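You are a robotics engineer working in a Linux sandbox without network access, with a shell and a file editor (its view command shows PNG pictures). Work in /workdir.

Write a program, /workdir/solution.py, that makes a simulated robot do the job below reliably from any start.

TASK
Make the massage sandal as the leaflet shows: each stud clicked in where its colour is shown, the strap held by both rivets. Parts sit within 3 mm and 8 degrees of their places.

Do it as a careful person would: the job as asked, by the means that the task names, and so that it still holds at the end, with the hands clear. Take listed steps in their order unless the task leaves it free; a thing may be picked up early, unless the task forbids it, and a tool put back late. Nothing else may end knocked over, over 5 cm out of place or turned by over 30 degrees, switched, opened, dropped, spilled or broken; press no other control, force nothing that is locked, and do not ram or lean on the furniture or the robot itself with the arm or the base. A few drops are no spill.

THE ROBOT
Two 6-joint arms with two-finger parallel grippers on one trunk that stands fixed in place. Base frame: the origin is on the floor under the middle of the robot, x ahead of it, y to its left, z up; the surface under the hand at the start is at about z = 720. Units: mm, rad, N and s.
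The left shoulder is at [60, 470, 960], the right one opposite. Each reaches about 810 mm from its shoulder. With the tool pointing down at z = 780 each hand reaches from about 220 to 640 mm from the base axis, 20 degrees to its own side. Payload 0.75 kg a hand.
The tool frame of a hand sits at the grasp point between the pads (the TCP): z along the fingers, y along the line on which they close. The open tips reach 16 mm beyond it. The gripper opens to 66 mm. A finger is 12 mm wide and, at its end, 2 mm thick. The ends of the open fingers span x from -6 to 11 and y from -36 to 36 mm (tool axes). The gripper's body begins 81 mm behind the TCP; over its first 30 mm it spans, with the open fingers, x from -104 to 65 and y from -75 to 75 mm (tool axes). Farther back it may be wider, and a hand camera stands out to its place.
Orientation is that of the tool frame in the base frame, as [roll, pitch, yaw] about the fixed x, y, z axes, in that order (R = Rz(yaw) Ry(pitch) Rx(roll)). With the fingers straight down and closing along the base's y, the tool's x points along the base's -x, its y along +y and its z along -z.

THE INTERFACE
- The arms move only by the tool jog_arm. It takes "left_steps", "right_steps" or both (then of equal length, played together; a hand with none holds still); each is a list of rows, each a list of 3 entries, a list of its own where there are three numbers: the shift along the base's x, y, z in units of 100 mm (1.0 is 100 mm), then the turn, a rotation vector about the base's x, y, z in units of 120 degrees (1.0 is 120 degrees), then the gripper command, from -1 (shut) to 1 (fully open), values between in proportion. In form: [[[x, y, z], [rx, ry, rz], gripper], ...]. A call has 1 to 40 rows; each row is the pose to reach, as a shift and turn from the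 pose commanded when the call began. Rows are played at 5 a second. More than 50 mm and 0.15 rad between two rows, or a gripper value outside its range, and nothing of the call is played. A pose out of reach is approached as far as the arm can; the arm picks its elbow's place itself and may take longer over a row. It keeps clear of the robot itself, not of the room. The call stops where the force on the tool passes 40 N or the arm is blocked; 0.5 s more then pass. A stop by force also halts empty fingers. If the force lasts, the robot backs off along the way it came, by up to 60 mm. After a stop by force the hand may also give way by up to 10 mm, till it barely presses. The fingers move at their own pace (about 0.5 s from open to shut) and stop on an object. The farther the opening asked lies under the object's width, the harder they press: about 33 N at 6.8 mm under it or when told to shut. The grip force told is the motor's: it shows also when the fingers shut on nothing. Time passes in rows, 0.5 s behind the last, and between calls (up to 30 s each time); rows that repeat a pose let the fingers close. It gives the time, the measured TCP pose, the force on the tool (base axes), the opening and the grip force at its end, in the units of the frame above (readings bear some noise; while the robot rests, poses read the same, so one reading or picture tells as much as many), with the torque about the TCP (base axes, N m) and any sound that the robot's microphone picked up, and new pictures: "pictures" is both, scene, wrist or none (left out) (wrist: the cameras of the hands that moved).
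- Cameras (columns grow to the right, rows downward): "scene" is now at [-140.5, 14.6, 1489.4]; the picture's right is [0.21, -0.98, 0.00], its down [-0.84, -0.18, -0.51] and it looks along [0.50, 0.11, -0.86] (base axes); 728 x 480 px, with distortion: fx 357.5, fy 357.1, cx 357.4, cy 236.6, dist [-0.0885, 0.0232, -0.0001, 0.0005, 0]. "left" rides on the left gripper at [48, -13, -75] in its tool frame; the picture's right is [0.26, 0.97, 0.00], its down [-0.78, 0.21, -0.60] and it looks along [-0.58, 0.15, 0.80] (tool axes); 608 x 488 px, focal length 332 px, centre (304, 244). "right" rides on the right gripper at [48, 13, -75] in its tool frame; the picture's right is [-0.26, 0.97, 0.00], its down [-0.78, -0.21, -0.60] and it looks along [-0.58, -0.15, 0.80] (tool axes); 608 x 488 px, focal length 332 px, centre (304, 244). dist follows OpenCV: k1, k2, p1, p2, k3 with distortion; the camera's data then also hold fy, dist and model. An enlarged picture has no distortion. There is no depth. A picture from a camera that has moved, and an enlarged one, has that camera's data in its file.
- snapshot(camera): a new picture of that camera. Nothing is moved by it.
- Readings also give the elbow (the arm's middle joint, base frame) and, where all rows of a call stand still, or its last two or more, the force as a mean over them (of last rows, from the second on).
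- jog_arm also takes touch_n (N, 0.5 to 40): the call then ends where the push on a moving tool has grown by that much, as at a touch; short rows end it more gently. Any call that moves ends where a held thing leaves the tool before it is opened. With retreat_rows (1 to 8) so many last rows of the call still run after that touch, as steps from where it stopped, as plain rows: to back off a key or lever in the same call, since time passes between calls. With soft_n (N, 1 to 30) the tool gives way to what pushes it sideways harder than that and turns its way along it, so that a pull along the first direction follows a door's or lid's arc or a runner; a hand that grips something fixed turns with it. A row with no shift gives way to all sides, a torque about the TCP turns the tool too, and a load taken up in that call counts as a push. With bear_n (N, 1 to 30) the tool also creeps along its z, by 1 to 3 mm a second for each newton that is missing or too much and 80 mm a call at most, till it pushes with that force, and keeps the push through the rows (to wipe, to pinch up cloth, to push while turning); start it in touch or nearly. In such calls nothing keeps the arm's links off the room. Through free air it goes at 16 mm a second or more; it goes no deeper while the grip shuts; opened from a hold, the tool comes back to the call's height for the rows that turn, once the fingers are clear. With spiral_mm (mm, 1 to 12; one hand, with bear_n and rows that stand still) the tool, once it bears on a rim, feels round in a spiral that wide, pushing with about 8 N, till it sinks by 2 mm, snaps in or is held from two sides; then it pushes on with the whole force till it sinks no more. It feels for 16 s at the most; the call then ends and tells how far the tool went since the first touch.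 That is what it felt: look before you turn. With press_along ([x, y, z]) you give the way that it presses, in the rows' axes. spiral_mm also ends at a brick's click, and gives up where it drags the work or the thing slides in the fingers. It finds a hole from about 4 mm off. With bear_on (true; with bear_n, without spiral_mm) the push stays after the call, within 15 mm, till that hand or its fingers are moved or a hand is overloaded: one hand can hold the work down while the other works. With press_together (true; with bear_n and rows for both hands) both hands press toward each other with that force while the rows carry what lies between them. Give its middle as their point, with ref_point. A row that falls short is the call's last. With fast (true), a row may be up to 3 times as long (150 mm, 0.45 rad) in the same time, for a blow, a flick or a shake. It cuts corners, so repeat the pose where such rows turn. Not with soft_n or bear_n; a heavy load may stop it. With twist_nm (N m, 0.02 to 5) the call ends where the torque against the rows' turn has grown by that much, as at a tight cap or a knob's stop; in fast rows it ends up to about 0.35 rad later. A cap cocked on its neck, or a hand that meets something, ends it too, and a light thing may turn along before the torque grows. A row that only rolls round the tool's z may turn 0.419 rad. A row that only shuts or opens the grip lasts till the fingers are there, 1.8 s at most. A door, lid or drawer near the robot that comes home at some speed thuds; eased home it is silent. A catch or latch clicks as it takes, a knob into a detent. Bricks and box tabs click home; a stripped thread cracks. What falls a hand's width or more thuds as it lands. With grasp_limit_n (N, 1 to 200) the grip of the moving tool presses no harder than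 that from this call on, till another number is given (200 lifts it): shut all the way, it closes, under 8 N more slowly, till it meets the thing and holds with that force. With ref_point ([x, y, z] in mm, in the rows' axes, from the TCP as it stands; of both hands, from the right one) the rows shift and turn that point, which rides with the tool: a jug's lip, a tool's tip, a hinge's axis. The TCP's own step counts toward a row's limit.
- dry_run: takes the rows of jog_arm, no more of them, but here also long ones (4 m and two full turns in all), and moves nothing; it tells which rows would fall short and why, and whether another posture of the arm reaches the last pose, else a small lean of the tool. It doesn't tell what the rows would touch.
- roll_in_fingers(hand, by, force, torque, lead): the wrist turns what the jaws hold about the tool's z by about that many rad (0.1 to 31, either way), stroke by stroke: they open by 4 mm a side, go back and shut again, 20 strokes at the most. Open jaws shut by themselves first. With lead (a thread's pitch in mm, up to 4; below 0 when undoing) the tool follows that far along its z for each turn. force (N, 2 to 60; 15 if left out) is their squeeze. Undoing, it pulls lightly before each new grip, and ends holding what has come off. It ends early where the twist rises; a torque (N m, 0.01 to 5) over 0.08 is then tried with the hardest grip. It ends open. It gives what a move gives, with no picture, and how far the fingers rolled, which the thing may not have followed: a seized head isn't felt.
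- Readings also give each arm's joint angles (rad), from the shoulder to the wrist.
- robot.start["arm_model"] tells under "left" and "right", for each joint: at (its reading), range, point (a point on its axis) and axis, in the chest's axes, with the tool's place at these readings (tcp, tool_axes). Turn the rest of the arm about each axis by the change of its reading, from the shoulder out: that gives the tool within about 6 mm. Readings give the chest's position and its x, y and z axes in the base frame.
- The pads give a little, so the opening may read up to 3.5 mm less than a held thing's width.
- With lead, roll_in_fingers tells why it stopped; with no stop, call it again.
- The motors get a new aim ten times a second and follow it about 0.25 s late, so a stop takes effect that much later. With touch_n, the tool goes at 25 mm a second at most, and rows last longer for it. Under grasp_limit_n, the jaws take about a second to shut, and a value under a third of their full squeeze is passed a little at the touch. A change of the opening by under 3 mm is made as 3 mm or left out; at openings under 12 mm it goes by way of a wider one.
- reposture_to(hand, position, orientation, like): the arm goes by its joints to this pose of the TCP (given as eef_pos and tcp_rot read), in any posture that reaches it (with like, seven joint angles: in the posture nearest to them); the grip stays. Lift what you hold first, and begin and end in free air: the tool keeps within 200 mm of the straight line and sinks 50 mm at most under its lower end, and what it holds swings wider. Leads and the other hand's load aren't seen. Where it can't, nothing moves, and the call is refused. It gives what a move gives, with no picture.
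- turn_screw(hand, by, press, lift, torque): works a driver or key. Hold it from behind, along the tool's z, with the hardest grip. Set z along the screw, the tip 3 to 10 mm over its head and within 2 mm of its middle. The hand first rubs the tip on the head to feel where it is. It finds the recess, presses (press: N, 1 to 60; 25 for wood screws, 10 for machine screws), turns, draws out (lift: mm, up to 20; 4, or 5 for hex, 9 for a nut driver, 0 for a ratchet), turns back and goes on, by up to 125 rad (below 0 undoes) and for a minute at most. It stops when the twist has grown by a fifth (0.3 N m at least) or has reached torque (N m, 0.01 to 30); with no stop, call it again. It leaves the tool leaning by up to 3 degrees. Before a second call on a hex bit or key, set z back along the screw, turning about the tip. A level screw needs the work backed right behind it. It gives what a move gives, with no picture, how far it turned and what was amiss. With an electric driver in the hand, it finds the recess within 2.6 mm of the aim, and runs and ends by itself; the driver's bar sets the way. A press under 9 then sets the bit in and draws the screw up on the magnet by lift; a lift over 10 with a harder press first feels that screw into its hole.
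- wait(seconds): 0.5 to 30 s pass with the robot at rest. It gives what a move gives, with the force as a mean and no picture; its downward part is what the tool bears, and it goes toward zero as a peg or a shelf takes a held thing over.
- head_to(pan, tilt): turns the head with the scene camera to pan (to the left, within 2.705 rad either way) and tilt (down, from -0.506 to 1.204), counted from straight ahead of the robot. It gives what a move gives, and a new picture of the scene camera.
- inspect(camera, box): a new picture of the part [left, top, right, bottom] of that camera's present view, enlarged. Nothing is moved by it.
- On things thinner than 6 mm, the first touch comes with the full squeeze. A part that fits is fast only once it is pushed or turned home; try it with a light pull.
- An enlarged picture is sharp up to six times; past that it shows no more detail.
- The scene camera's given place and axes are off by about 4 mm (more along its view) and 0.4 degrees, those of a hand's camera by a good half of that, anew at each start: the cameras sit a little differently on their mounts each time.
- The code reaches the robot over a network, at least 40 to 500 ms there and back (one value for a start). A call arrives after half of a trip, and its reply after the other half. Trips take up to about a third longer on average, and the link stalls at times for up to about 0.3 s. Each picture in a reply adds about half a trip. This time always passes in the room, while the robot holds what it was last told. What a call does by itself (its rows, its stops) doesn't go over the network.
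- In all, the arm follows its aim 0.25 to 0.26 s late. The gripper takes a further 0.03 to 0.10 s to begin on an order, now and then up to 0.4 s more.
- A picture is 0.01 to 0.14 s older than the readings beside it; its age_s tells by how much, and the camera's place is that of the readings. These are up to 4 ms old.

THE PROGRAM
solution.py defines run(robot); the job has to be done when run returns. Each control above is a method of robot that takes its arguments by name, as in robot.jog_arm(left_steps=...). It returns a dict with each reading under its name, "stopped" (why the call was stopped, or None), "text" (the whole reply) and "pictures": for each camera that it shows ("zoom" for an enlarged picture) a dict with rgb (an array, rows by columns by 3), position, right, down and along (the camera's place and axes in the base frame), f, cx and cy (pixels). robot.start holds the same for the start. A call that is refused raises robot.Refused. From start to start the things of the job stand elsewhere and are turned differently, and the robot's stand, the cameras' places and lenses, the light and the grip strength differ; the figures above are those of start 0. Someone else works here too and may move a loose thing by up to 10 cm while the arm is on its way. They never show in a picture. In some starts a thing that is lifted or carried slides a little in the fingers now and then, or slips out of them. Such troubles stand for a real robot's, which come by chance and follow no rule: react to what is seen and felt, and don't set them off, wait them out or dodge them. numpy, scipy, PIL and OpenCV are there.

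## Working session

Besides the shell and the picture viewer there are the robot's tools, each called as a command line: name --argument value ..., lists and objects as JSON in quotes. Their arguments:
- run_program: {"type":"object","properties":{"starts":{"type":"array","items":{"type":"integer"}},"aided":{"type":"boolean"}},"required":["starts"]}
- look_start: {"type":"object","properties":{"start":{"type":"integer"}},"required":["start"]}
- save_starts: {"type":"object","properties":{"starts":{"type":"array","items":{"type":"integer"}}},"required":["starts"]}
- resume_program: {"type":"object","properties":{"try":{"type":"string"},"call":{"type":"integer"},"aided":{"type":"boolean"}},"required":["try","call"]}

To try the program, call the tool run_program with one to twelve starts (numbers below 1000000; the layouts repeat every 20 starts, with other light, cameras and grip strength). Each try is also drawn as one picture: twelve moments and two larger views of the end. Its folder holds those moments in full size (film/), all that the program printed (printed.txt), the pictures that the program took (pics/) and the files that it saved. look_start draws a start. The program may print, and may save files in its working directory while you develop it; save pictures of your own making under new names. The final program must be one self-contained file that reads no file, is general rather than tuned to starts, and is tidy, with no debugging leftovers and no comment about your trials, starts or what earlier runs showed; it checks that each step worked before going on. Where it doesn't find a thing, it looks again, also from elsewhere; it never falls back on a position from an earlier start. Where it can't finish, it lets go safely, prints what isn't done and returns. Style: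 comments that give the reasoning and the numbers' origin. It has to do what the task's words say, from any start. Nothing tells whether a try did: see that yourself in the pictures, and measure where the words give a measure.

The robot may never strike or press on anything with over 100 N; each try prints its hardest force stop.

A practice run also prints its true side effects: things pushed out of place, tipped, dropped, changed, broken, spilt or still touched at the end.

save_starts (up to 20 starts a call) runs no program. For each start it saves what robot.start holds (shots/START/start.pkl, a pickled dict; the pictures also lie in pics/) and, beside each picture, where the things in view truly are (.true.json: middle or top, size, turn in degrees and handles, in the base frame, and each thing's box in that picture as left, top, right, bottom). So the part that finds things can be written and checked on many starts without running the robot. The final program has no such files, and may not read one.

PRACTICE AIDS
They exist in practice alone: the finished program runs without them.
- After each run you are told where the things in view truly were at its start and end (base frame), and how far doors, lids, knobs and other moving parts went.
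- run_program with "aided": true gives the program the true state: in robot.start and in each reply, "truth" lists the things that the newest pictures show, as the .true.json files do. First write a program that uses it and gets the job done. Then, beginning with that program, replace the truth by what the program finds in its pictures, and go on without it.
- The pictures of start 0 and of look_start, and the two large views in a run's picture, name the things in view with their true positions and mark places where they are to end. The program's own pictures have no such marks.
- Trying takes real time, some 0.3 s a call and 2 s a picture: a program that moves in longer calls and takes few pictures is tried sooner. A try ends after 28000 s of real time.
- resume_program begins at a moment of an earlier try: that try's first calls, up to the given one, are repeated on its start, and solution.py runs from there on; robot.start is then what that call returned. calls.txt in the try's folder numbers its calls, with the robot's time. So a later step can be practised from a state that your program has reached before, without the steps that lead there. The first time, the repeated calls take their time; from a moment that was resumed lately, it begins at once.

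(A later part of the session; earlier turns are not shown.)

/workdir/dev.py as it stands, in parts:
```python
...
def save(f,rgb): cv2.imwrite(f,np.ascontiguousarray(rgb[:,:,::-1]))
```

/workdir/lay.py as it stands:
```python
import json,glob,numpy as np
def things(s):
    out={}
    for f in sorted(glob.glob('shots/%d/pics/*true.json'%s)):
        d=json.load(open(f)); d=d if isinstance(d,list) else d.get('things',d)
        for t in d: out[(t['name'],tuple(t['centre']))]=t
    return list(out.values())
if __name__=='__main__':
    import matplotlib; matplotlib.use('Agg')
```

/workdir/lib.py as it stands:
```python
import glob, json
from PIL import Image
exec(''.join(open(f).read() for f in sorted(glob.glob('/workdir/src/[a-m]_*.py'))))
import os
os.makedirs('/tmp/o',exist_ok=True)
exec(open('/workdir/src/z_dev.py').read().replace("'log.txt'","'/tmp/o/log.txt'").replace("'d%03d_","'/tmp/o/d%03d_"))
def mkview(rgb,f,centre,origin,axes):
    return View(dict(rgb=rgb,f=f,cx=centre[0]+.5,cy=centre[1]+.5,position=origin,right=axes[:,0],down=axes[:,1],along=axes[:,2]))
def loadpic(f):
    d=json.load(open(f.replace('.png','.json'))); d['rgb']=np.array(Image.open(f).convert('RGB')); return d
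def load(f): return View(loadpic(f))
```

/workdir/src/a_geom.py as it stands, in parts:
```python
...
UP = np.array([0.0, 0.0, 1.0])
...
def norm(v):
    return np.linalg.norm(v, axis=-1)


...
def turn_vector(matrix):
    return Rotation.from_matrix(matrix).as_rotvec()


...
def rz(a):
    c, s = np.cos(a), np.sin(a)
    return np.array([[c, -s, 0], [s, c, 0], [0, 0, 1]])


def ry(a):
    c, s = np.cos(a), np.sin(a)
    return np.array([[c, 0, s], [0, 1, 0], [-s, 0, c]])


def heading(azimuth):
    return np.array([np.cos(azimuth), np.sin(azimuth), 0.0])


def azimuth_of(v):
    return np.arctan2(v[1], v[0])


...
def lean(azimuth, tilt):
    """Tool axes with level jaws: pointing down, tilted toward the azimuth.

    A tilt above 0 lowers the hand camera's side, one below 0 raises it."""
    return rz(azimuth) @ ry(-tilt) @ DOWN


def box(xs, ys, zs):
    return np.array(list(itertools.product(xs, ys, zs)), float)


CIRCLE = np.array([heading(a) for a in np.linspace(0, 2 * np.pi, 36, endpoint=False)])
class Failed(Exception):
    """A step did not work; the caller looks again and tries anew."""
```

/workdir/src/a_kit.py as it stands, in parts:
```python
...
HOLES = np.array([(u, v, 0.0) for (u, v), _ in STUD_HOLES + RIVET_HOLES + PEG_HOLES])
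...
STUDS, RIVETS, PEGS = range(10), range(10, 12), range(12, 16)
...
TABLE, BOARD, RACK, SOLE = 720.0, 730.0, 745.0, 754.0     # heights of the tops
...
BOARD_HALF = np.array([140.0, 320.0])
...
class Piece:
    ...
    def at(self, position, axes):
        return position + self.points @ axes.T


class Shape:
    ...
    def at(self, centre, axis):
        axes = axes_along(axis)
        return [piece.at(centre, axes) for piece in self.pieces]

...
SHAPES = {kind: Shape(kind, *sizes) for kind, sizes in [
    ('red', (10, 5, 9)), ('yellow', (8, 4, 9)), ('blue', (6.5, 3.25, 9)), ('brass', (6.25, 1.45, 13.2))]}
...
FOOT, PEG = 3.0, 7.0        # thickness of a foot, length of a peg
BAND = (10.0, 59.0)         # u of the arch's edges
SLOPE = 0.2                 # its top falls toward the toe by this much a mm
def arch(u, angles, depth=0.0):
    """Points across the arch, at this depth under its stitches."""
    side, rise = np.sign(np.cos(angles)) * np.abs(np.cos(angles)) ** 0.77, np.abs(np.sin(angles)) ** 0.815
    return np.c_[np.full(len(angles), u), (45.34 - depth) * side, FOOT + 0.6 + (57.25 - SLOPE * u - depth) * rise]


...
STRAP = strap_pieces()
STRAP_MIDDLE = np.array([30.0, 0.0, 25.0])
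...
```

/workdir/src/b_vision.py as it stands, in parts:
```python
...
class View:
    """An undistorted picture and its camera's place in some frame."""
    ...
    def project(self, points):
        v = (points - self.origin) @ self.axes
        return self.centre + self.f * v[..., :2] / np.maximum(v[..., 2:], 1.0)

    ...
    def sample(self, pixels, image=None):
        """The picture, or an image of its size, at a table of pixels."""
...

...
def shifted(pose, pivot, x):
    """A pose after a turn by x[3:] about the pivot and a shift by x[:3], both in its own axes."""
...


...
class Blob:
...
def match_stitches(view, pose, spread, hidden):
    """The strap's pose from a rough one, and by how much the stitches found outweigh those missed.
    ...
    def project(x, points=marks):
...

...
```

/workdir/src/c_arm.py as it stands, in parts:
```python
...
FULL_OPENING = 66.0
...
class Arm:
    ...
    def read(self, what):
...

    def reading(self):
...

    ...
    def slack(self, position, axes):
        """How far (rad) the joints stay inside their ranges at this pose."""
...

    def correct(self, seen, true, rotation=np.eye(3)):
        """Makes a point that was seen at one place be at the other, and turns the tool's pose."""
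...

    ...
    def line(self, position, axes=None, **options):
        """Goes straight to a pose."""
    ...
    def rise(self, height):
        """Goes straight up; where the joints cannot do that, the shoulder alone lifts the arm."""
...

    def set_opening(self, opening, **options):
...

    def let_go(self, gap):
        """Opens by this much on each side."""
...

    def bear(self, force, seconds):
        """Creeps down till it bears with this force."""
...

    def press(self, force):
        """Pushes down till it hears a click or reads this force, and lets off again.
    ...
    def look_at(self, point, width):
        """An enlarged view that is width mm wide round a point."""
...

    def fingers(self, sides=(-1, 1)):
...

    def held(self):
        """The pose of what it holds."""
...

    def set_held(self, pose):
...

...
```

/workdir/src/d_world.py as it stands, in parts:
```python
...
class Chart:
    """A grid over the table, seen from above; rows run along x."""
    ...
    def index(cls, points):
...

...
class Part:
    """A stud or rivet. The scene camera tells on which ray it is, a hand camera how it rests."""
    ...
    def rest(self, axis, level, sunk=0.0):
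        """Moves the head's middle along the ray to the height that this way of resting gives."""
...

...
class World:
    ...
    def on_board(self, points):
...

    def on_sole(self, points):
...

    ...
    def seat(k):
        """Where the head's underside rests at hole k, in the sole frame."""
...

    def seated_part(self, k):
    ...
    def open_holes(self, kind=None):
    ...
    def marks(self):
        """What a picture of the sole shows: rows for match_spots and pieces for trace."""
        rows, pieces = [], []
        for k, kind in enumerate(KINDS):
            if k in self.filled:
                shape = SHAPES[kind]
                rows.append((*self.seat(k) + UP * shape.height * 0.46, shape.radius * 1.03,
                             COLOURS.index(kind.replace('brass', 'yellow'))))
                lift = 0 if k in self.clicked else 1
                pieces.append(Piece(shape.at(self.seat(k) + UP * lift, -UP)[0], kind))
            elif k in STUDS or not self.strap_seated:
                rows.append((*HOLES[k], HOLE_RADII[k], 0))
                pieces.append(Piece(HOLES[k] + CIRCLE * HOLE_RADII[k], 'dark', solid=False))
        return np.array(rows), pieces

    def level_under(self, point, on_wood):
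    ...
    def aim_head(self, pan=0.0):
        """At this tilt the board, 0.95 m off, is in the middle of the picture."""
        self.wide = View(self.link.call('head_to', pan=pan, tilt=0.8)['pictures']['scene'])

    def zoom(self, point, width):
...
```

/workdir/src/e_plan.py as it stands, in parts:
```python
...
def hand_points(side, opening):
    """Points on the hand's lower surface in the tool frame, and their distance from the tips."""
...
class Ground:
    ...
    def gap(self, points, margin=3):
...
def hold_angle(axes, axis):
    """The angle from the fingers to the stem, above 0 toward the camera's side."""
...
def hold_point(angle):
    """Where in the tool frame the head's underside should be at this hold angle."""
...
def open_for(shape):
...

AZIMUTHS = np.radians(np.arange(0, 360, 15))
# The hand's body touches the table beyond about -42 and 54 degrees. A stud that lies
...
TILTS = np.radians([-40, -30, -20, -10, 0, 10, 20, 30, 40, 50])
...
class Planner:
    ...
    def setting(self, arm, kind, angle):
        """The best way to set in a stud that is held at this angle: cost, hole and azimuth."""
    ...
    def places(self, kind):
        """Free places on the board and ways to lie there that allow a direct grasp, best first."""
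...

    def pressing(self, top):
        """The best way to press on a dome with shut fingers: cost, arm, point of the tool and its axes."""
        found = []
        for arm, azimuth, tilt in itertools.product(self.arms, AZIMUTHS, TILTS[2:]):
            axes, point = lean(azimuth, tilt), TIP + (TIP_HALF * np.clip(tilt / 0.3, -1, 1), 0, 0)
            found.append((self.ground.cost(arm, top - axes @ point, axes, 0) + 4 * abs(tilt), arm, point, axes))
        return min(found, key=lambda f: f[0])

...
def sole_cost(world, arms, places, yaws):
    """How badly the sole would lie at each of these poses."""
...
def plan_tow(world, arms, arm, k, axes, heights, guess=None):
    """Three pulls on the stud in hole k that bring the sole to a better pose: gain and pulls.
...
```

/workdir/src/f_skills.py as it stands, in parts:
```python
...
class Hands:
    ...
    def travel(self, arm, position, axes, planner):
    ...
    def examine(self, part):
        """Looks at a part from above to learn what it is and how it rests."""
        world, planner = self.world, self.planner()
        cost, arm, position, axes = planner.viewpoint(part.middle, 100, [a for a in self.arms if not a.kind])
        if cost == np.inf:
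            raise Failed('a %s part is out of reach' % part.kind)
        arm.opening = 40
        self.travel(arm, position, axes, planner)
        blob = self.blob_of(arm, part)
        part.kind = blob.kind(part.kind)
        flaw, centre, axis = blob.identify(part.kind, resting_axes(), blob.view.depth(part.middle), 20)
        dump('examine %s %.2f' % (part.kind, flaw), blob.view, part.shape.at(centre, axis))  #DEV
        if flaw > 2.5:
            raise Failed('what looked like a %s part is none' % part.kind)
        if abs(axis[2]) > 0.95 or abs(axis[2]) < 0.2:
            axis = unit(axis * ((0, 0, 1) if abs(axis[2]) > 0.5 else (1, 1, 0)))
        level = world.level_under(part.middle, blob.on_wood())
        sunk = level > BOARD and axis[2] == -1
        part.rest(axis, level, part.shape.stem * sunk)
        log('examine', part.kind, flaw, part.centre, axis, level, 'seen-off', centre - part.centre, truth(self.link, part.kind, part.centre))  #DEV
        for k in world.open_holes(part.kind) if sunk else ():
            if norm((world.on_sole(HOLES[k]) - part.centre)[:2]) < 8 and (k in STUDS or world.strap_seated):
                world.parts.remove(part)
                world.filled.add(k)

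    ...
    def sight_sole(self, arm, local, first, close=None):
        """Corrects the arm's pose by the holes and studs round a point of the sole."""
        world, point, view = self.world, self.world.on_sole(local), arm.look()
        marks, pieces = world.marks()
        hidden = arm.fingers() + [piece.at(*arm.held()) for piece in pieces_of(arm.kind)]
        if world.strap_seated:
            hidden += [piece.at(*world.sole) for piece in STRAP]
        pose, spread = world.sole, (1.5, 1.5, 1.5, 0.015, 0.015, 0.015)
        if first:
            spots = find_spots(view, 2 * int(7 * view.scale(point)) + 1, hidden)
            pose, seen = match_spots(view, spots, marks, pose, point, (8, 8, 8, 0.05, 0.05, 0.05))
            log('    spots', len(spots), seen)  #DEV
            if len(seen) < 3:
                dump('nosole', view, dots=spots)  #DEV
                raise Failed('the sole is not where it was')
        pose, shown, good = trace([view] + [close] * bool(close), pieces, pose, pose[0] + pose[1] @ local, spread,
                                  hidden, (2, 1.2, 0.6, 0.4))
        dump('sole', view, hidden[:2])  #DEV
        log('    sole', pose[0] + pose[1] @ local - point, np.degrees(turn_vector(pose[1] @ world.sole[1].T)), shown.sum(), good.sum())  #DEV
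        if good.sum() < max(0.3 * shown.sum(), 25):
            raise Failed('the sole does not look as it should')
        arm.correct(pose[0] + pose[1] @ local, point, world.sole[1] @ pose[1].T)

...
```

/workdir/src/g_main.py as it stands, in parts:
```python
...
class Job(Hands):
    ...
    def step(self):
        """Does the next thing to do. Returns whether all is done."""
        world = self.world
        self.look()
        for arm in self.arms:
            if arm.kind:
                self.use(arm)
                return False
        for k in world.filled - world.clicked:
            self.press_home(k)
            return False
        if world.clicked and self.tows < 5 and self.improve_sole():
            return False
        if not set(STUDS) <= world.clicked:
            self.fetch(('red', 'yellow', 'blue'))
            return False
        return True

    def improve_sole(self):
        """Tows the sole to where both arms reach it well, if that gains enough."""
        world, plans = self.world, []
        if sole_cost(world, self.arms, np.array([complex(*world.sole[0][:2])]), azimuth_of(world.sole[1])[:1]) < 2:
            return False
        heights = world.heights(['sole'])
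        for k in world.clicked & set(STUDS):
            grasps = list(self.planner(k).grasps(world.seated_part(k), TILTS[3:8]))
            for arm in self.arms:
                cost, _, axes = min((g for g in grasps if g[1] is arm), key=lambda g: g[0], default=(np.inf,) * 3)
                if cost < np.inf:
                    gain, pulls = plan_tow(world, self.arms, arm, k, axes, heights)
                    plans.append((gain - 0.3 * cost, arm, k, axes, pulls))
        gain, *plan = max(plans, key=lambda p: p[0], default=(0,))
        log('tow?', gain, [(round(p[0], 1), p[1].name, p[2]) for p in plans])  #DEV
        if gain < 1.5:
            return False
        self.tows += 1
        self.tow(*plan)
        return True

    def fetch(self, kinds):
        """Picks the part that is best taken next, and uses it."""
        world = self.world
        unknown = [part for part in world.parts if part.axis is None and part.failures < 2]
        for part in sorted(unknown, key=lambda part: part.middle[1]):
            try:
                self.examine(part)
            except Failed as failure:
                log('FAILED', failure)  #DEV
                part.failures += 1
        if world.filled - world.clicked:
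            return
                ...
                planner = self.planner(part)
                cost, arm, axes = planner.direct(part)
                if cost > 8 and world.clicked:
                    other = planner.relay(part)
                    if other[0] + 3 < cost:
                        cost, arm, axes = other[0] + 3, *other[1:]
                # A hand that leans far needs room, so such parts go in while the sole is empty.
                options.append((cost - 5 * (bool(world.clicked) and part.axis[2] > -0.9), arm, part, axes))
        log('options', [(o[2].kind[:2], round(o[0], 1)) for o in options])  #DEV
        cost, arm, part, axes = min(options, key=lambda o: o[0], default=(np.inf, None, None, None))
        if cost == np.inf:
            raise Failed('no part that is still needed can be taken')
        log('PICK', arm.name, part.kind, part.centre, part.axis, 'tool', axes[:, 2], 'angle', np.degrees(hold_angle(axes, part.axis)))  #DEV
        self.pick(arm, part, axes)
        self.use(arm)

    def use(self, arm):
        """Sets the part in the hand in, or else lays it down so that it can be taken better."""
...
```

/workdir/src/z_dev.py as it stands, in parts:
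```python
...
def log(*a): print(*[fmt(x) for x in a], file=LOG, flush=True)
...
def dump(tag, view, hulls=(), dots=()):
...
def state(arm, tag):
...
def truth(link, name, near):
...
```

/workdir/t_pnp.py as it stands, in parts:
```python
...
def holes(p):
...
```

View /workdir/v/a.png

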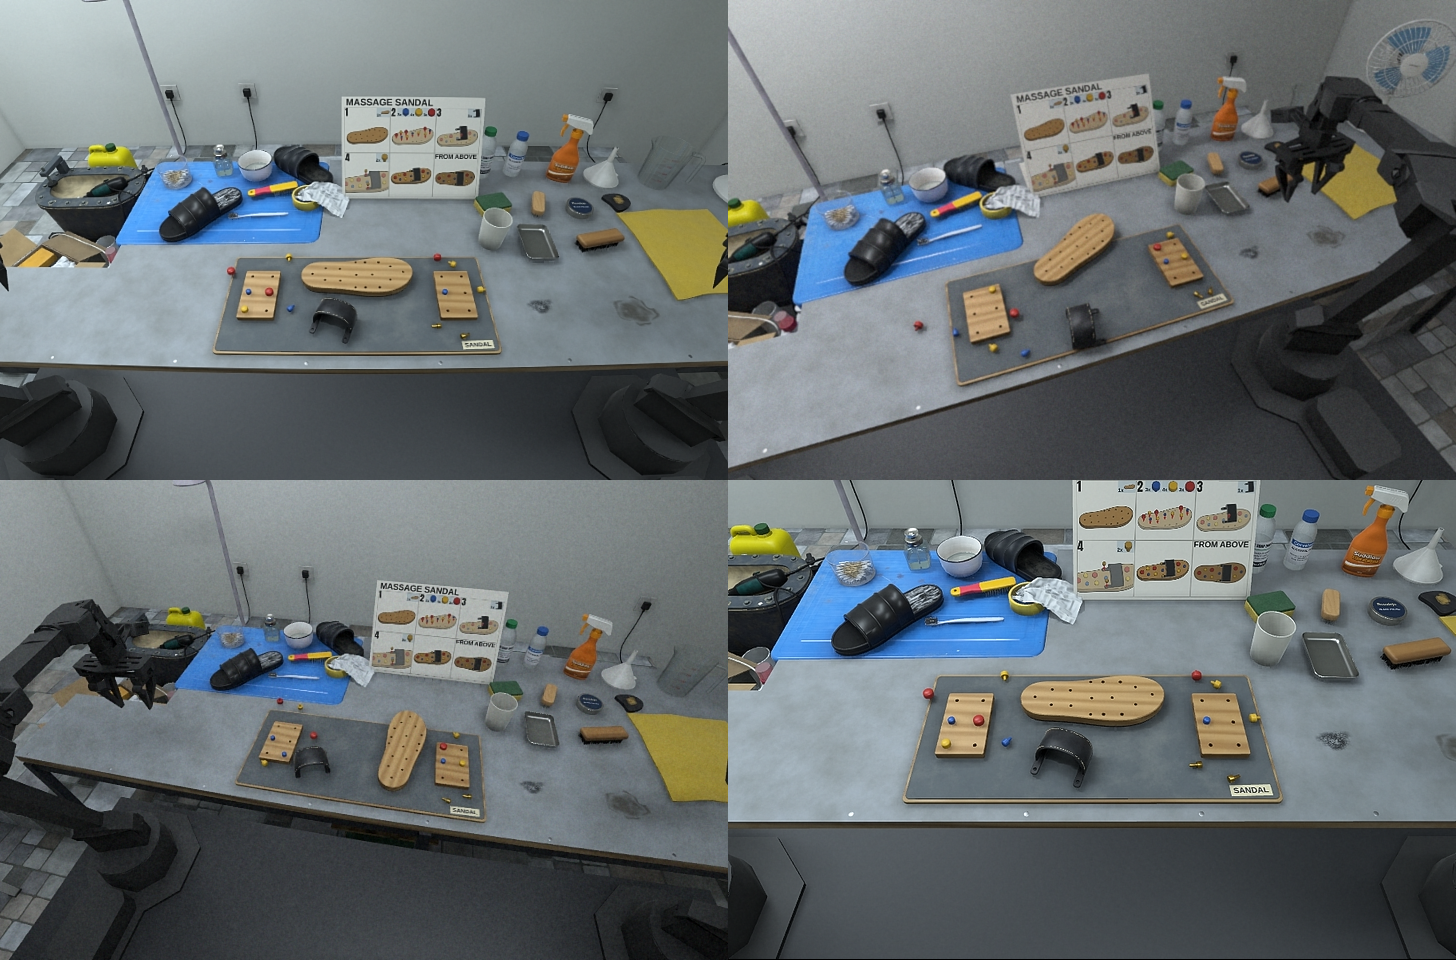

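```bash
cd /workdir; python3 - <<'EOF'
p='src/e_plan.py'; s=open(p).read()
s=s.replace('''AZIMUTHS = np.radians''','''def strap_hold(side, tilt):
    """The strap's pose in the tool frame, with the jaws on the two edges of the arch's top."""
    axes = ry(np.arctan(SLOPE)) @ lean(side * np.pi / 2, tilt)
    return (3, 0, 6) - axes.T @ arch(np.mean(BAND), np.array([np.pi / 2]), 2)[0], axes.T


def tool_for(pose, load):
    """The tool's pose at which a thing that is held like load has this pose."""
    axes = pose[1] @ load[1].T
    return pose[0] - axes @ load[0], axes


# Tilted by about 25 degrees, the hand's camera sees both seams and the holes beside the near foot.
STRAP_HOLDS = [(4 * abs(tilt - 0.42), strap_hold(side, tilt)) for side in (1, -1) for tilt in (0.1, 0.26, 0.42, 0.58, 0.74)]
AZIMUTHS = np.radians''')
s=s.replace('''    def pressing(self''','''    def strap_cost(self, arm, pose, load):
        return self.ground.cost(arm, *tool_for(pose, load), FULL_OPENING, 50)

    def strap_aside(self, arm, load):
        """The best place to set the strap down out of the way, and take it from later: cost and pose."""
        world, best = self.world, (np.inf, None)
        if 'aside' not in self.known:
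            # The table beside the board's ends is bare. It ends 35 mm before the board does.
            spots = world.on_board(box((-90, -40, 10, 60), (-500, -450, -400, 400, 450, 500), (TABLE,)))
            things = np.array([part.middle for part in world.parts] + [world.sole[0]])
            self.known['aside'] = [
                (6 * np.exp(-norm(things - spot) / 90).sum(), (spot - rz(yaw) @ (24, 0, -PEG), rz(yaw)))
                for spot in spots if self.ground.gap(spot + CIRCLE * 45, 3).min() > -1 for yaw in AZIMUTHS[::2]]
        for crowding, pose in self.known['aside']:
            cost = crowding + 0.003 * norm(pose[0] - world.sole[0])
            if cost < best[0]:
                cost += self.strap_cost(arm, pose, load)
            if cost < best[0] and set(STUDS) <= world.clicked:
                cost += self.strap_grasp(pose, False)[0]
            best = min(best, (cost, pose), key=lambda b: b[0])
        return best

    def strap_grasp(self, pose, aside):
        """The best hold on the strap, to set it aside or on the sole: cost, arm and load."""
        best = (np.inf, None, None)
        for arm, (extra, load) in itertools.product(self.arms, STRAP_HOLDS):
            cost = extra + self.strap_cost(arm, pose, load)
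            if cost < best[0]:
                cost += self.strap_aside(arm, load)[0] if aside else self.strap_cost(arm, self.world.sole, load)
            best = min(best, (cost, arm, load), key=lambda b: b[0])
        return best

    def pressing(self''')
open(p,'w').write(s)

p='src/d_world.py'; s=open(p).read()
s=s.replace('''        return np.array(rows), pieces
''','''        return np.array(rows), pieces + STRAP * self.strap_seated
''')
open(p,'w').write(s)

p='src/f_skills.py'; s=open(p).read()
s=s.replace('''        if world.strap_seated:
            hidden += [piece.at(*world.sole) for piece in STRAP]
''','')
s+='''
    # -------------------------------------------------------- the strap
    def sight_strap(self, arm, pose, first):
        """The strap's pose as the hand's camera sees it."""
        view = arm.look_at(pose[0] + pose[1] @ STRAP_MIDDLE, 190 if first else 140)
        poses = [pose]
        if first:       # the scene camera may have taken front for back
            poses.append(shifted(pose, pose[0] + pose[1] @ (np.mean(BAND), 0, 0), np.array([0, 0, 0, 0, 0, np.pi])))
        spread = (9, 9, 9, 0.08, 0.08, 0.1) if first else (3, 3, 3, 0.06, 0.04, 0.04)
        seen, score = max((match_stitches(view, p, spread, arm.fingers()) for p in poses), key=lambda m: m[1])
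        dump('strap %.0f' % score, view, arm.fingers())  #DEV
        log('    strap', score, seen[0] + seen[1] @ STRAP_MIDDLE - pose[0] - pose[1] @ STRAP_MIDDLE, np.degrees(turn_vector(pose[1].T @ seen[1])))  #DEV
        if score < 14:
            raise Failed('the strap is not where it was')
        return seen

    def pick_strap(self, arm, load):
        world, planner = self.world, self.planner('strap')
        arm.opening = FULL_OPENING
        position, axes = tool_for(world.strap, load)
        self.travel(arm, position + UP * 50, axes, planner)
        for height in (18, 0, None):
            seen = self.sight_strap(arm, world.strap, height == 18)
            middle = world.strap[0] + world.strap[1] @ STRAP_MIDDLE
            arm.correct(seen[0] + seen[1] @ STRAP_MIDDLE, middle)
            flipped = seen[1][:, 0] @ world.strap[1][:, 0] < 0
            world.strap = middle - seen[1] @ STRAP_MIDDLE, seen[1]
            if flipped:
                raise Failed('the strap stands the other way round')
            position, axes = tool_for(world.strap, load)
            if height is not None:
                arm.bring(np.zeros(3), position + UP * height, axes, 4 if height else 2, pace=15)
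        arm.set_held(world.strap)
        arm.set_opening(0)
        arm.width = arm.read('grip_width')
        state(arm, 'shut')  #DEV
        if not -5 < arm.width - np.ptp(BAND) < 3:
            raise Failed('the fingers missed the strap')
        arm.kind = 'strap'
        arm.rise(25)
        arm.set_held(self.sight_strap(arm, arm.held(), False))
        log('    load', arm.load[0] - load[0], np.degrees(turn_vector(load[1].T @ arm.load[1])))  #DEV

    def put_strap(self, arm, pose):
        """Stands the strap on the table."""
        position, axes = tool_for(pose, arm.load)
        self.travel(arm, position + UP * 40, axes, self.planner('strap'))
        arm.bring(np.zeros(3), position + UP * 6, axes, 3, pace=15)
        arm.bear(3, 2)
        state(arm, 'stood')  #DEV
        arm.let_go(8)
        arm.rise(45)

    def seat_strap(self, arm):
        """Sets the strap's four pegs into their holes."""
        world, planner = self.world, self.planner('strap')
        middle = HOLES[PEGS].mean(0)

        def tips():
            position, axes = arm.held()
            return position + (HOLES[PEGS] - UP * PEG) @ axes.T - world.on_sole(HOLES[PEGS])

        def bring(height, tolerance):
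            arm.bring(arm.load[0] + arm.load[1] @ middle, world.on_sole(middle) + UP * (PEG + height),
                      tool_for(world.sole, arm.load)[1], tolerance, pace=10)
            arm.set_held(self.sight_strap(arm, arm.held(), False))
            self.sight_sole(arm, middle, False)
            log('    tips', tips())  #DEV

        position, axes = tool_for(world.sole, arm.load)
        self.travel(arm, position + UP * 45, axes, planner)
        self.sight_sole(arm, middle, True)
        for _ in range(4):
            bring(14, 3)
            for _ in range(4):
                bring(4, 0.7)
                if norm(tips()[:, :2]).max() < 1.1:
                    break
            arm.line(arm.pose()[0] - UP * 5 - tips().mean(0), pace=3)
            state(arm, 'stroke %s' % np.round(tips()[:, 2], 1))  #DEV
            arm.bear(4, 1.6)
            state(arm, 'bear %s' % np.round(tips()[:, 2], 1))  #DEV
            arm.set_held(self.sight_strap(arm, arm.held(), False))
            self.sight_sole(arm, middle, False)
            log('    tips', tips())  #DEV
            if tips()[:, 2].max() < -2.5:
                break
        else:
            raise Failed('the pegs of the strap do not go into their holes')
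        arm.kind = None
        arm.press(18)
        arm.let_go(8)
        arm.rise(15)
        self.sight_sole(arm, middle, False)
        seen = self.sight_strap(arm, world.sole, False)
        off = seen[0] + HOLES[PEGS] @ seen[1].T - world.on_sole(HOLES[PEGS])
        log('STRAP', off, truth(self.link, 'strap', seen[0]), truth(self.link, 'sole', seen[0]))  #DEV
        world.strap_seated = norm(off).max() < 2.5
        arm.rise(35)
        if not world.strap_seated:
            raise Failed('the strap does not sit flat on the sole')
'''
open(p,'w').write(s)

p='src/g_main.py'; s=open(p).read()
s=s.replace('''            self.fetch(('red', 'yellow', 'blue'))
            return False
        return True
''','''            self.fetch(('red', 'yellow', 'blue'))
        elif not world.strap_seated:
            self.fetch_strap()
        elif not set(RIVETS) <= world.clicked:
            self.fetch(('brass',))
        else:
            return True
        return False

    def strap_in_the_way(self):
        world = self.world
        return not world.strap_seated and abs((world.strap[0] - world.board[0]) @ world.board[1][:, 1]) < BOARD_HALF[1]

    def fetch_strap(self):
        """Picks the strap: for the sole once the studs are in, and else to set it aside."""
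        planner, strap, cost = self.planner('strap'), self.world.strap, np.inf
        if set(STUDS) <= self.world.clicked:
            cost, arm, load = planner.strap_grasp(strap, False)
        if cost == np.inf:
            cost, arm, load = planner.strap_grasp(strap, True)
        if cost == np.inf:
            raise Failed('the strap is out of reach')
        log('PICK STRAP', arm.name, cost, load[1][2])  #DEV
        self.pick_strap(arm, load)
        self.use_strap(arm)

    def use_strap(self, arm):
        planner = self.planner('strap')
        if set(STUDS) <= self.world.clicked and planner.strap_cost(arm, self.world.sole, arm.load) < np.inf:
            return self.seat_strap(arm)
        cost, pose = planner.strap_aside(arm, arm.load)
        if cost == np.inf:
            raise Failed('there is no place for the strap')
        log('ASIDE', cost, pose[0])  #DEV
        self.put_strap(arm, pose)
''')
s=s.replace('''                self.use(arm)
                return False''','''                self.use_strap(arm) if arm.kind == 'strap' else self.use(arm)
                return False''')
i=s.index("    def improve_sole"); j=s.index("    def fetch(self")
s=s[:i]+'''    def best_tow(self, *without):
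        """The gain of the best way to tow the sole, and its arm, hole, tool axes and pulls."""
        world, plans = self.world, []
        heights = world.heights(('sole', *without))
        for k in world.clicked & set(STUDS):
            grasps = list(self.planner(k, *without).grasps(world.seated_part(k), TILTS[3:8]))
            for arm in self.arms:
                cost, _, axes = min((g for g in grasps if g[1] is arm), key=lambda g: g[0], default=(np.inf,) * 3)
                if cost < np.inf:
                    gain, pulls = plan_tow(world, self.arms, arm, k, axes, heights)
                    plans.append((gain - 0.3 * cost, arm, k, axes, pulls))
        log('tow?', without, [(round(float(p[0]), 1), p[1].name, p[2]) for p in plans])  #DEV
        return max(plans, key=lambda p: p[0], default=(0,))

    def improve_sole(self):
        """Tows the sole to where both arms reach it well, if that gains enough."""
        world = self.world
        place, yaw = complex(*world.sole[0][:2]), azimuth_of(world.sole[1][:, 0])
        log('sole cost', sole_cost(world, self.arms, np.array([place]), np.array([yaw])))  #DEV
        if world.strap_seated or sole_cost(world, self.arms, np.array([place]), np.array([yaw])) < 2:
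            return False
        gain, *plan = self.best_tow()
        if self.strap_in_the_way() and not set(STUDS) <= world.clicked and self.best_tow('strap')[0] > gain + 1.5:
            self.fetch_strap()
        elif gain > 1.5:
            self.tows += 1
            self.tow(*plan)
        else:
            return False
        return True

'''+s[j:]
s=s.replace('''        if cost == np.inf:
            raise Failed('no part that''','''        if cost == np.inf and self.strap_in_the_way():
            return self.fetch_strap()
        if cost == np.inf:
            raise Failed('no part that''')
s=s.replace("round(o[0], 1)) for o in options","round(float(o[0]), 1)) for o in options")
open(p,'w').write(s)
EOF
cat > t_plan.py <<'EOF'
# offline: the plan alone, on true layouts
import sys
from lib import *
from lay import things
import lib
class R:
    class Refused(Exception): pass
class Sim(Job):
    def __init__(s, n, seed=0):
        r=R(); r.start=pickle.load(open('shots/%d/start.pkl'%n,'rb')); super().__init__(r); s.rng=np.random.default_rng(seed); s.ev=[]
        for a in s.arms: a.lens=View(r.start['pictures'][a.name],*a.reading())
        w=s.world; T=things(n)
        g=lambda k:[t for t in T if k in t['name']]
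        b=g('work board')[0]; w.board=np.r_[b['centre'][:2],0],rz(np.radians(b['yaw']+90))
        t=g('sandal sole')[0]; A=rz(np.radians(t['yaw'])); w.sole=np.r_[t['centre'][:2],SOLE]+A@[2,-2,0],A
        t=g('sandal strap')[0]; A=rz(np.radians(t['yaw'])); w.strap=np.array(t['centre'])-A@[22.2,0,26],A
        for t in g('massage stud')+g('brass rivet'):
            kind=[k for k in SHAPES if k in t['name']][0]; sh=SHAPES[kind]; tl=np.radians(t['tilt'])
            ax=heading(np.radians(t['yaw']-90)+np.pi*s.rng.integers(2))*np.sin(tl)-UP*np.cos(tl)
            if t['tilt']<3: ax=-UP
            c=np.array(t['centre'])+ax*(sh.height-(sh.height+sh.stem)/2)
            p=Part(kind,c-ax*sh.height*.45,-UP,BOARD); p.centre,p.axis=c,ax; w.parts.append(p)
    def look(s): pass
    def pick(s,arm,part,axes):
        s.world.parts.remove(part); arm.kind=part.kind; a=hold_angle(axes,part.axis); arm.load=hold_point(a),ry(a)
        s.ev.append('%s%s%+d'%(arm.name[0].upper(),part.kind[:2],round(np.degrees(a))))
    def lay(s,arm,place,axes):
        s.world.parts.append(Part(arm.kind,place.middle,-UP,BOARD).rest(place.axis,BOARD)); arm.kind=None; s.ev[-1]+='>lay'
    def set_in(s,arm,k,az):
        a=hold_angle(np.eye(3),arm.load[1][:,2]); c=s.planner().ground.cost(arm,s.world.on_sole(s.world.seat(k))-lean(az,a)@hold_point(a),lean(az,a),2*SHAPES[arm.kind].radius+7)
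        arm.kind=None; s.world.filled.add(k); s.world.clicked.add(k); s.ev[-1]+='>%d(%.0f)'%(k,c)
    def tow(s,arm,k,axes,pulls):
        w=s.world; lever=complex(*HOLES[k,:2]); pin=complex(*w.on_sole(HOLES[k])[:2]); yaw=azimuth_of(w.sole[1][:,0])
        for step in np.repeat(np.array(pulls)/10,10): yaw+=(np.conj(lever*np.exp(1j*yaw))*step).imag/(75**2+abs(lever)**2); pin+=step
        c=pin-lever*np.exp(1j*yaw); w.sole=np.array([c.real,c.imag,SOLE]),rz(yaw); s.ev.append('TOW(%d,%d,%d|%.0f)'%(c.real,c.imag,np.degrees(yaw),sole_cost(w,s.arms,np.array([c]),np.array([yaw]))[0]))
    def pick_strap(s,arm,load): arm.kind='strap'; arm.load=load; s.ev.append(arm.name[0].upper()+'strap')
    def put_strap(s,arm,pose): arm.kind=None; s.world.strap=pose; s.ev[-1]+='>aside'
    def seat_strap(s,arm): arm.kind=None; s.world.strap=s.world.sole; s.world.strap_seated=True; s.ev[-1]+='>sole'
def go(n,seed=0):
    t=time.time(); s=Sim(n,seed); np_=len(s.world.parts); end='LIMIT'
    for _ in range(32):
        try:
            if s.step(): end='OK'; break
        except Failed as e: end='FAIL %s %s'%(e,[(p.kind,np.round(p.centre).tolist(),np.round(p.axis,1).tolist()) for p in s.world.parts]); break
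    print(n,np_,' '.join(s.ev),end,'%.0fs'%(time.time()-t),flush=True); return s
if __name__=='__main__':
    for n in sys.argv[2:]: go(int(n),int(sys.argv[1]))
EOF
export OMP_NUM_THREADS=1; (timeout 560 python3 t_plan.py 0 0 2 4 6 8 > /tmp/p0.txt 2>&1 &) ; timeout 560 python3 t_plan.py 0 1 3 5 7 9 > /tmp/p1.txt 2>&1; cat /tmp/p0.txt /tmp/p1.txt
```

```text
0 12 Lre+20>3(0) Lstrap>aside TOW(418,146,-36|3) Lye+50>8(0) Lbl+20>9(0) Lbl+20>5(0) Lye+150>lay Lye+50>6(0) Rye+40>4(3) Lbl+40>2(0) Rre+50>lay Lre+50>7(0) FAIL no part that is still needed can be taken [('yellow', [578.0, -146.0, 738.0], [-0.7, 0.7, -0.0]), ('red', [638.0, 398.0, 733.0], [0.0, -0.0, 1.0]), ('brass', [363.0, -123.0, 736.0], [-0.9, 0.4, -0.0]), ('brass', [382.0, -173.0, 736.0], [-1.0, 0.0, -0.0])] 20s
2 12 Lye+20>1(0) Lstrap>aside TOW(353,47,-48|1) Lye+50>6(0) Rbl+20>9(0) Lbl-90>lay Lbl+50>5(0) Rye-40>8(0) Lre+20>7(0) Lbl+90>lay Lbl+50>2(0) Lre+50>3(0) Rre+30>0(1) FAIL no part that is still needed can be taken [('yellow', [563.0, -219.0, 732.0], [0.0, -0.0, 1.0]), ('brass', [365.0, -198.0, 745.0], [-0.0, -0.0, -1.0]), ('brass', [335.0, -215.0, 736.0], [-0.7, -0.7, -0.0])] 12s
4 12 Rre+30>7(1) TOW(392,-75,-5|1) Rbl+20>9(0) Lbl+50>2(0) Lye+70>lay Rye+50>8(0) Lre+20>3(0) Lbl+90>lay Lbl+50>5(1) Lre+20>0(0) Lye-80>lay Rye+50>6(0) Rye+130>lay Rye+50>4(0) Lstrap>aside FAIL no part that is still needed can be taken [('yellow', [448.0, -245.0, 738.0], [1.0, -0.1, -0.0]), ('brass', [370.0, -160.0, 745.0], [-0.0, -0.0, -1.0]), ('brass', [396.0, -264.0, 736.0], [-0.2, 1.0, -0.0])] 20s
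6 12 Rye+30>4(1) Rstrap>aside TOW(397,-3,-49|3) Rye+50>8(0) TOW(383,-56,-73|1) Rbl+20>9(0) Rre+20>7(0) Lbl-90>lay Lbl+50>2(0) Lye-100>lay Lye+50>1(0) Lre+20>3(0) Lre+20>0(0) Lbl+30>5(0) Lye+120>lay Lye+50>6(1) Rstrap>sole Rbr+50>11(2) Rbr-10>10(6) OK 19s
8 12 Rbl+20>9(0) Lstrap>aside TOW(398,-131,-128|2) Rye+90>lay Rye+50>1(0) Lbl+70>lay Rbl+50>2(0) Lye+70>lay Rye+50>6(0) Lbl+70>lay Rbl+50>5(0) Lre+30>0(1) Rre-140>lay Rre+50>3(0) Rye+140>lay Rye+50>4(0) Lre+50>lay Rre+50>7(0) FAIL no part that is still needed can be taken [('yellow', [548.0, 153.0, 738.0], [-0.9, -0.5, -0.0]), ('brass', [420.0, -260.0, 745.0], [-0.0, -0.0, -1.0]), ('brass', [365.0, -354.0, 736.0], [0.6, 0.8, -0.0])] 34s
1 12 Rbl+20>9(0) Rstrap>aside TOW(360,-47,-135|1) Rye+50>1(0) Lbl-90>lay Lbl+50>2(0) Lre+20>0(0) Rre+70>lay Rre+50>3(0) Lye+120>lay Lye+50>4(0) Lbl+20>5(0) Lye+30>6(0) Lre+30>7(1) FAIL no part that is still needed can be taken [('yellow', [516.0, -246.0, 738.0], [-0.6, -0.8, -0.0]), ('brass', [335.0, -182.0, 736.0], [-0.1, 1.0, -0.0]), ('brass', [311.0, -244.0, 736.0], [-0.3, 0.9, -0.0])] 16s
3 12 Rbl+20>5(0) Rstrap>aside TOW(352,-174,-55|3) Rbl+90>lay TOW(342,-100,-57|1) Rbl+50>9(0) Rre+20>7(0) Rye+20>8(0) Rye+80>lay Rye+50>6(0) Rre+20>3(0) Rye+30>4(0) Lbl-90>lay Lbl+50>2(0) Lre-90>lay Lre+50>0(0) FAIL no part that is still needed can be taken [('yellow', [509.0, -470.0, 738.0], [0.0, -1.0, -0.0]), ('brass', [309.0, -444.0, 736.0], [0.9, 0.5, -0.0]), ('brass', [316.0, -478.0, 736.0], [-0.8, 0.6, -0.0])] 23s
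5 12 Rbl+20>2(0) TOW(441,-162,11|4) Rstrap>aside TOW(388,-57,-66|1) Lye+50>1(0) Rye-80>lay Rye+50>8(0) Rre+70>lay Rre+50>7(0) Lre+20>3(0) Lre+20>0(0) Lbl-90>lay Lbl+50>5(1) Lbl+90>lay Rbl+50>9(0) Lye+70>lay Lye+50>4(1) FAIL no part that is still needed can be taken [('yellow', [507.0, -398.0, 736.0], [-0.3, -0.8, -0.6]), ('brass', [355.0, -323.0, 736.0], [1.0, 0.3, -0.0]), ('brass', [361.0, -391.0, 736.0], [0.9, 0.3, -0.0])] 25s
7 12 Rbl+20>5(0) Rstrap>aside TOW(345,-120,-123|1) Rye+20>1(0) Lre+110>lay Lre+50>0(0) Rre+40>3(0) Lbl+20>2(0) Lye+50>4(1) Rye+90>lay Rye+50>6(0) Lye-110>lay Rye+50>8(0) Lbl-60>lay Rbl+50>9(0) Lre+50>lay Rre+50>7(0) Rstrap>sole Rbr-60>lay Lbr+50>11(0) Rbr-100>lay Rbr-40>10(5) OK 33s
9 12 Rre+20>3(0) TOW(446,-155,-173|4) Rbl+20>2(0) Lbl+110>lay Rbl+50>5(0) Lye-100>lay Rye+50>4(0) Rye+130>lay Rye+50>6(0) Lye-130>lay Rye-40>1(0) Lstrap>aside TOW(411,-63,-90|1) Lre+20>0(0) Lre+50>7(4) FAIL no part that is still needed can be taken [('yellow', [556.0, -353.0, 738.0], [0.9, -0.4, -0.0]), ('blue', [482.0, 191.0, 736.0], [-0.6, 0.8, -0.0]), ('brass', [377.0, -318.0, 736.0], [-0.9, 0.4, -0.0]), ('brass', [363.0, -377.0, 736.0], [-0.9, 0.4, -0.0])] 29s
```

```bash
cd /workdir; cat > t_plan2.py <<'EOF'
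from t_plan import *
for n in sys.argv[2:]:
    s=go(int(n),int(sys.argv[1])); w=s.world
    for p in w.parts:
        if p.kind=='brass' and not w.strap_seated: continue
        pl=s.planner(p); G=list(pl.grasps(p))
        print('   ',p.kind,np.round(p.centre),'reach',[int(norm((p.centre-a.shoulder)[:2])) for a in s.arms],'grasps',sorted({(a.name[0],round(np.degrees(hold_angle(ax,p.axis)))) for c,a,ax in G}),'open',w.open_holes(p.kind),'set',[[round(float(pl.setting(a,p.kind,t)[0]),1) for t in TILTS[[0,4,7,8,9]]] for a in s.arms],'places',len(pl.places(p.kind)))
EOF
export OMP_NUM_THREADS=1; (timeout 560 python3 t_plan2.py 0 0 2 4 8 > /tmp/p0.txt 2>&1 &) ; timeout 560 python3 t_plan2.py 0 1 3 5 9 > /tmp/p1.txt 2>&1; sleep 3; cat /tmp/p0.txt /tmp/p1.txt | sed 's/ .*FAIL.*//'
```

```text
0
    yellow [ 578. -146.  738.] reach [804, 611] grasps [] open [1] set [[3.9, 2.5, 1.9, 1.9, 2.4], [inf, inf, inf, inf, inf]] places 156
    red [638. 398. 733.] reach [582, 1042] grasps [] open [0] set [[4.2, 2.9, 2.2, 2.2, 2.7], [inf, inf, inf, inf, inf]] places 175
2
    yellow [ 563. -219.  732.] reach [853, 562] grasps [] open [4] set [[4.5, 3.1, 2.5, 2.5, 3.0], [5.4, 7.5, 3.2, 3.4, 3.8]] places 260
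4
    yellow [ 448. -245.  738.] reach [813, 448] grasps [] open [1] set [[5.8, 5.9, 3.5, 3.8, 4.0], [4.9, 3.5, 2.9, 2.9, 6.8]] places 516
8
    yellow [548. 153. 738.] reach [581, 791] grasps [] open [8] set [[9.5, inf, inf, 7.9, 8.2], [4.1, 2.7, 2.1, 2.1, 2.6]] places 260
1
    yellow [ 516. -246.  738.] reach [849, 508] grasps [] open [8] set [[6.1, inf, 3.8, 4.0, 4.5], [4.6, 3.2, 2.6, 2.6, 3.1]] places 286
3
    yellow [ 509. -470.  738.] reach [1042, 448] grasps [] open [1] set [[4.8, 3.9, 2.8, 2.8, 3.3], [4.5, 3.1, 2.5, 2.5, 5.1]] places 358
5
    yellow [ 507. -398.  736.] reach [976, 452] grasps [] open [6] set [[5.8, inf, 3.7, 3.8, 4.4], [3.8, 2.4, 1.8, 1.8, 2.3]] places 203
9
    yellow [ 556. -353.  738.] reach [960, 510] grasps [] open [8] set [[8.1, inf, inf, 6.2, 7.3], [3.9, 2.5, 1.9, 1.9, 2.4]] places 159
    blue [482. 191. 736.] reach [506, 784] grasps [] open [9] set [[inf, inf, inf, inf, inf], [3.5, 2.1, 1.5, 1.5, 2.0]] places 91
```

```bash
cd /workdir; cat > t_plan3.py <<'EOF'
from t_plan import *
for n,xy in ((1,(516,-246)),(3,(509,-470)),(5,(507,-398)),(9,(556,-353)),(9,(482,191)),(8,(548,153)),(4,(448,-245))):
    s=Sim(n); w=s.world; p=min(w.parts,key=lambda p:norm(p.centre[:2]-xy)); w.parts=[p]; w.strap=None; pl=s.planner(p)
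    print(n,np.round((p.centre-w.board[0])@w.board[1]),np.round(p.axis,1))
    arm=min(s.arms,key=lambda a:norm(a.shoulder-p.centre))
    for az in azimuth_of(p.axis)+np.array([0,np.pi]):
        o=[]
        for t in TILTS[[0,2,4,6,8,9]]:
            A=lean(az,t); P=p.centre-A@hold_point(hold_angle(A,p.axis)); pts,far=hand_points(arm.side,round(open_for(p.shape))); m=(far>20).astype(int)+(far>60)
            g=pl.ground.gap(P+pts@A.T,m)-(0.05*far-1.8); o.append('%d:s%.2f g%.0f%s'%(np.degrees(t),arm.slack(P,A),g.min(),np.round(pts[g.argmin()]).astype(int).tolist() if g.min()<0 else ''))
        print('   ',' | '.join(o))
EOF
python3 t_plan3.py
```

```text
1 [ 106. -246.  738.] [-0.6 -0.8 -0. ]
    -40:s0.03 g-23[-20, 75, -81] | -20:s0.13 g-16[27, 42, -45] | 0:s0.26 g-21[27, 42, -45] | 20:s0.08 g-41[24, 30, -35] | 40:s-0.35 g-60[21, 24, -25] | 50:s-0.35 g-71[18, 30, -16]
    -40:s-0.35 g-70[-104, -21, -94] | -20:s0.05 g-49[-17, -34, -25] | 0:s0.33 g-31[-20, -38, -35] | 20:s0.14 g-15[-24, -42, -45] | 40:s0.03 g-24[27, -75, -81] | 50:s0.20 g-27[11, -75, -81]
3 [  99. -270.  738.] [ 0. -1. -0.]
    -40:s0.33 g-52[-24, 33, -45] | -20:s0.46 g-34[-24, 42, -45] | 0:s0.42 g-21[-24, 42, -45] | 20:s0.46 g-33[27, 42, -45] | 40:s0.34 g-50[27, 42, -45] | 50:s0.25 g-61[27, 42, -45]
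    -40:s0.33 g-52[-24, -42, -45] | -20:s0.45 g-34[-24, -42, -45] | 0:s0.42 g-21[-24, -42, -45] | 20:s0.46 g-33[27, -42, -45] | 40:s0.35 g-50[27, -33, -45] | 50:s0.26 g-60[27, -33, -45]
5 [  52. -287.  736.] [-0.3 -0.8 -0.6]
    -40:s0.39 g-5[7, -14, 16] | -20:s0.28 g-7[7, -14, 16] | 0:s0.44 g-6[7, -14, 16] | 20:s0.37 g-8[7, -14, 16] | 40:s0.17 g-22[27, 75, -81] | 50:s0.04 g-37[27, 75, -81]
    -40:s0.15 g-21[-20, -75, -81] | -20:s0.35 g-8[-2, 14, 16] | 0:s0.45 g-6[-2, 14, 16] | 20:s0.28 g-7[-2, 14, 16] | 40:s0.39 g-5[-2, 14, 16] | 50:s0.41 g-4[-2, 14, 16]
9 [  91. -251.  738.] [ 0.9 -0.4 -0. ]
    -40:s-0.35 g-70[-104, -21, -94] | -20:s0.11 g-34[-24, 33, -45] | 0:s0.34 g-9[7, -14, 16] | 20:s0.20 g-7[9, -14, 12] | 40:s0.15 g-12[7, -14, 16] | 50:s0.29 g-12[7, -14, 16]
    -40:s0.15 g-12[-2, 14, 16] | -20:s0.19 g-7[-3, 14, 12] | 0:s0.36 g-9[-2, 14, 16] | 20:s0.13 g-33[27, -42, -45] | 40:s-0.35 g-55[24, -38, -35] | 50:s-0.35 g-69[65, -5, -81]
9 [ 17. 293. 736.] [-0.6  0.8 -0. ]
    -40:s-0.07 g-8[7, 13, 16] | -20:s0.06 g-10[7, 13, 16] | 0:s0.10 g-11[7, 13, 16] | 20:s0.04 g-13[7, 15, 16] | 40:s-0.35 g-14[7, 13, 16] | 50:s-0.35 g-14[7, 13, 16]
    -40:s-0.35 g-59[-113, 21, -120] | -20:s0.03 g-13[-2, -15, 16] | 0:s0.33 g-11[-2, -13, 16] | 20:s0.08 g-10[-2, -13, 16] | 40:s-0.07 g-8[-2, -13, 16] | 50:s0.14 g-7[-2, -13, 16]
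8 [ 88. 203. 738.] [-0.9 -0.5 -0. ]
    -40:s0.17 g-9[-3, -18, 12] | -20:s0.18 g-7[-3, -18, 12] | 0:s0.06 g-5[-3, -18, 12] | 20:s-0.35 g-33[27, 33, -45] | 40:s-0.35 g-55[24, 22, -35] | 50:s-0.35 g-69[65, -31, -81]
    -40:s-0.35 g-70[-104, -21, -94] | -20:s-0.35 g-34[-24, -24, -45] | 0:s0.04 g-5[9, 18, 12] | 20:s0.17 g-7[9, 18, 12] | 40:s0.18 g-9[9, 18, 12] | 50:s0.14 g-10[9, 18, 12]
4 [  38. -295.  738.] [ 1.  -0.1 -0. ]
    -40:s0.05 g-70[-104, -21, -94] | -20:s0.32 g-19[-104, -21, -94] | 0:s0.42 g-5[9, 18, 12] | 20:s0.06 g-7[9, 18, 12] | 40:s0.14 g-9[9, 18, 12] | 50:s0.16 g-10[9, 18, 12]
    -40:s0.15 g-9[-3, -18, 12] | -20:s0.05 g-7[-3, -18, 12] | 0:s0.40 g-5[-3, -18, 12] | 20:s0.22 g-14[65, 31, -81] | 40:s0.07 g-49[65, -5, -81] | 50:s-0.11 g-69[65, -5, -81]
```

```bash
cd /workdir; cat > t_cl.py <<'EOF'
from lib import *
v=load(sorted(glob.glob('runs/020_start1/pics/*zoom.png'))[0])
im=v.sample(v.project(np.dstack([Chart.points,np.full(Chart.shape,720.)]))).astype(np.uint8)
im=cv2.resize(im,None,fx=2,fy=2)[::-1,::-1].copy()
def px(x,y): return int(1800-(y+900)), int(760-(x-120))
for x in range(100,450,50): cv2.line(im,px(412+x,-900),px(412+x,900),(255,255,0),1); cv2.putText(im,str(x),px(412+x,880),0,.5,(255,0,0),1)
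for y in range(-700,701,100): cv2.line(im,px(120,y),px(880,y),(255,255,0),1); cv2.putText(im,str(y),px(200,y),0,.5,(255,0,0),1)
Image.fromarray(im).save('v/a.png')
EOF
python3 t_cl.py
```

```text
(no output)
```

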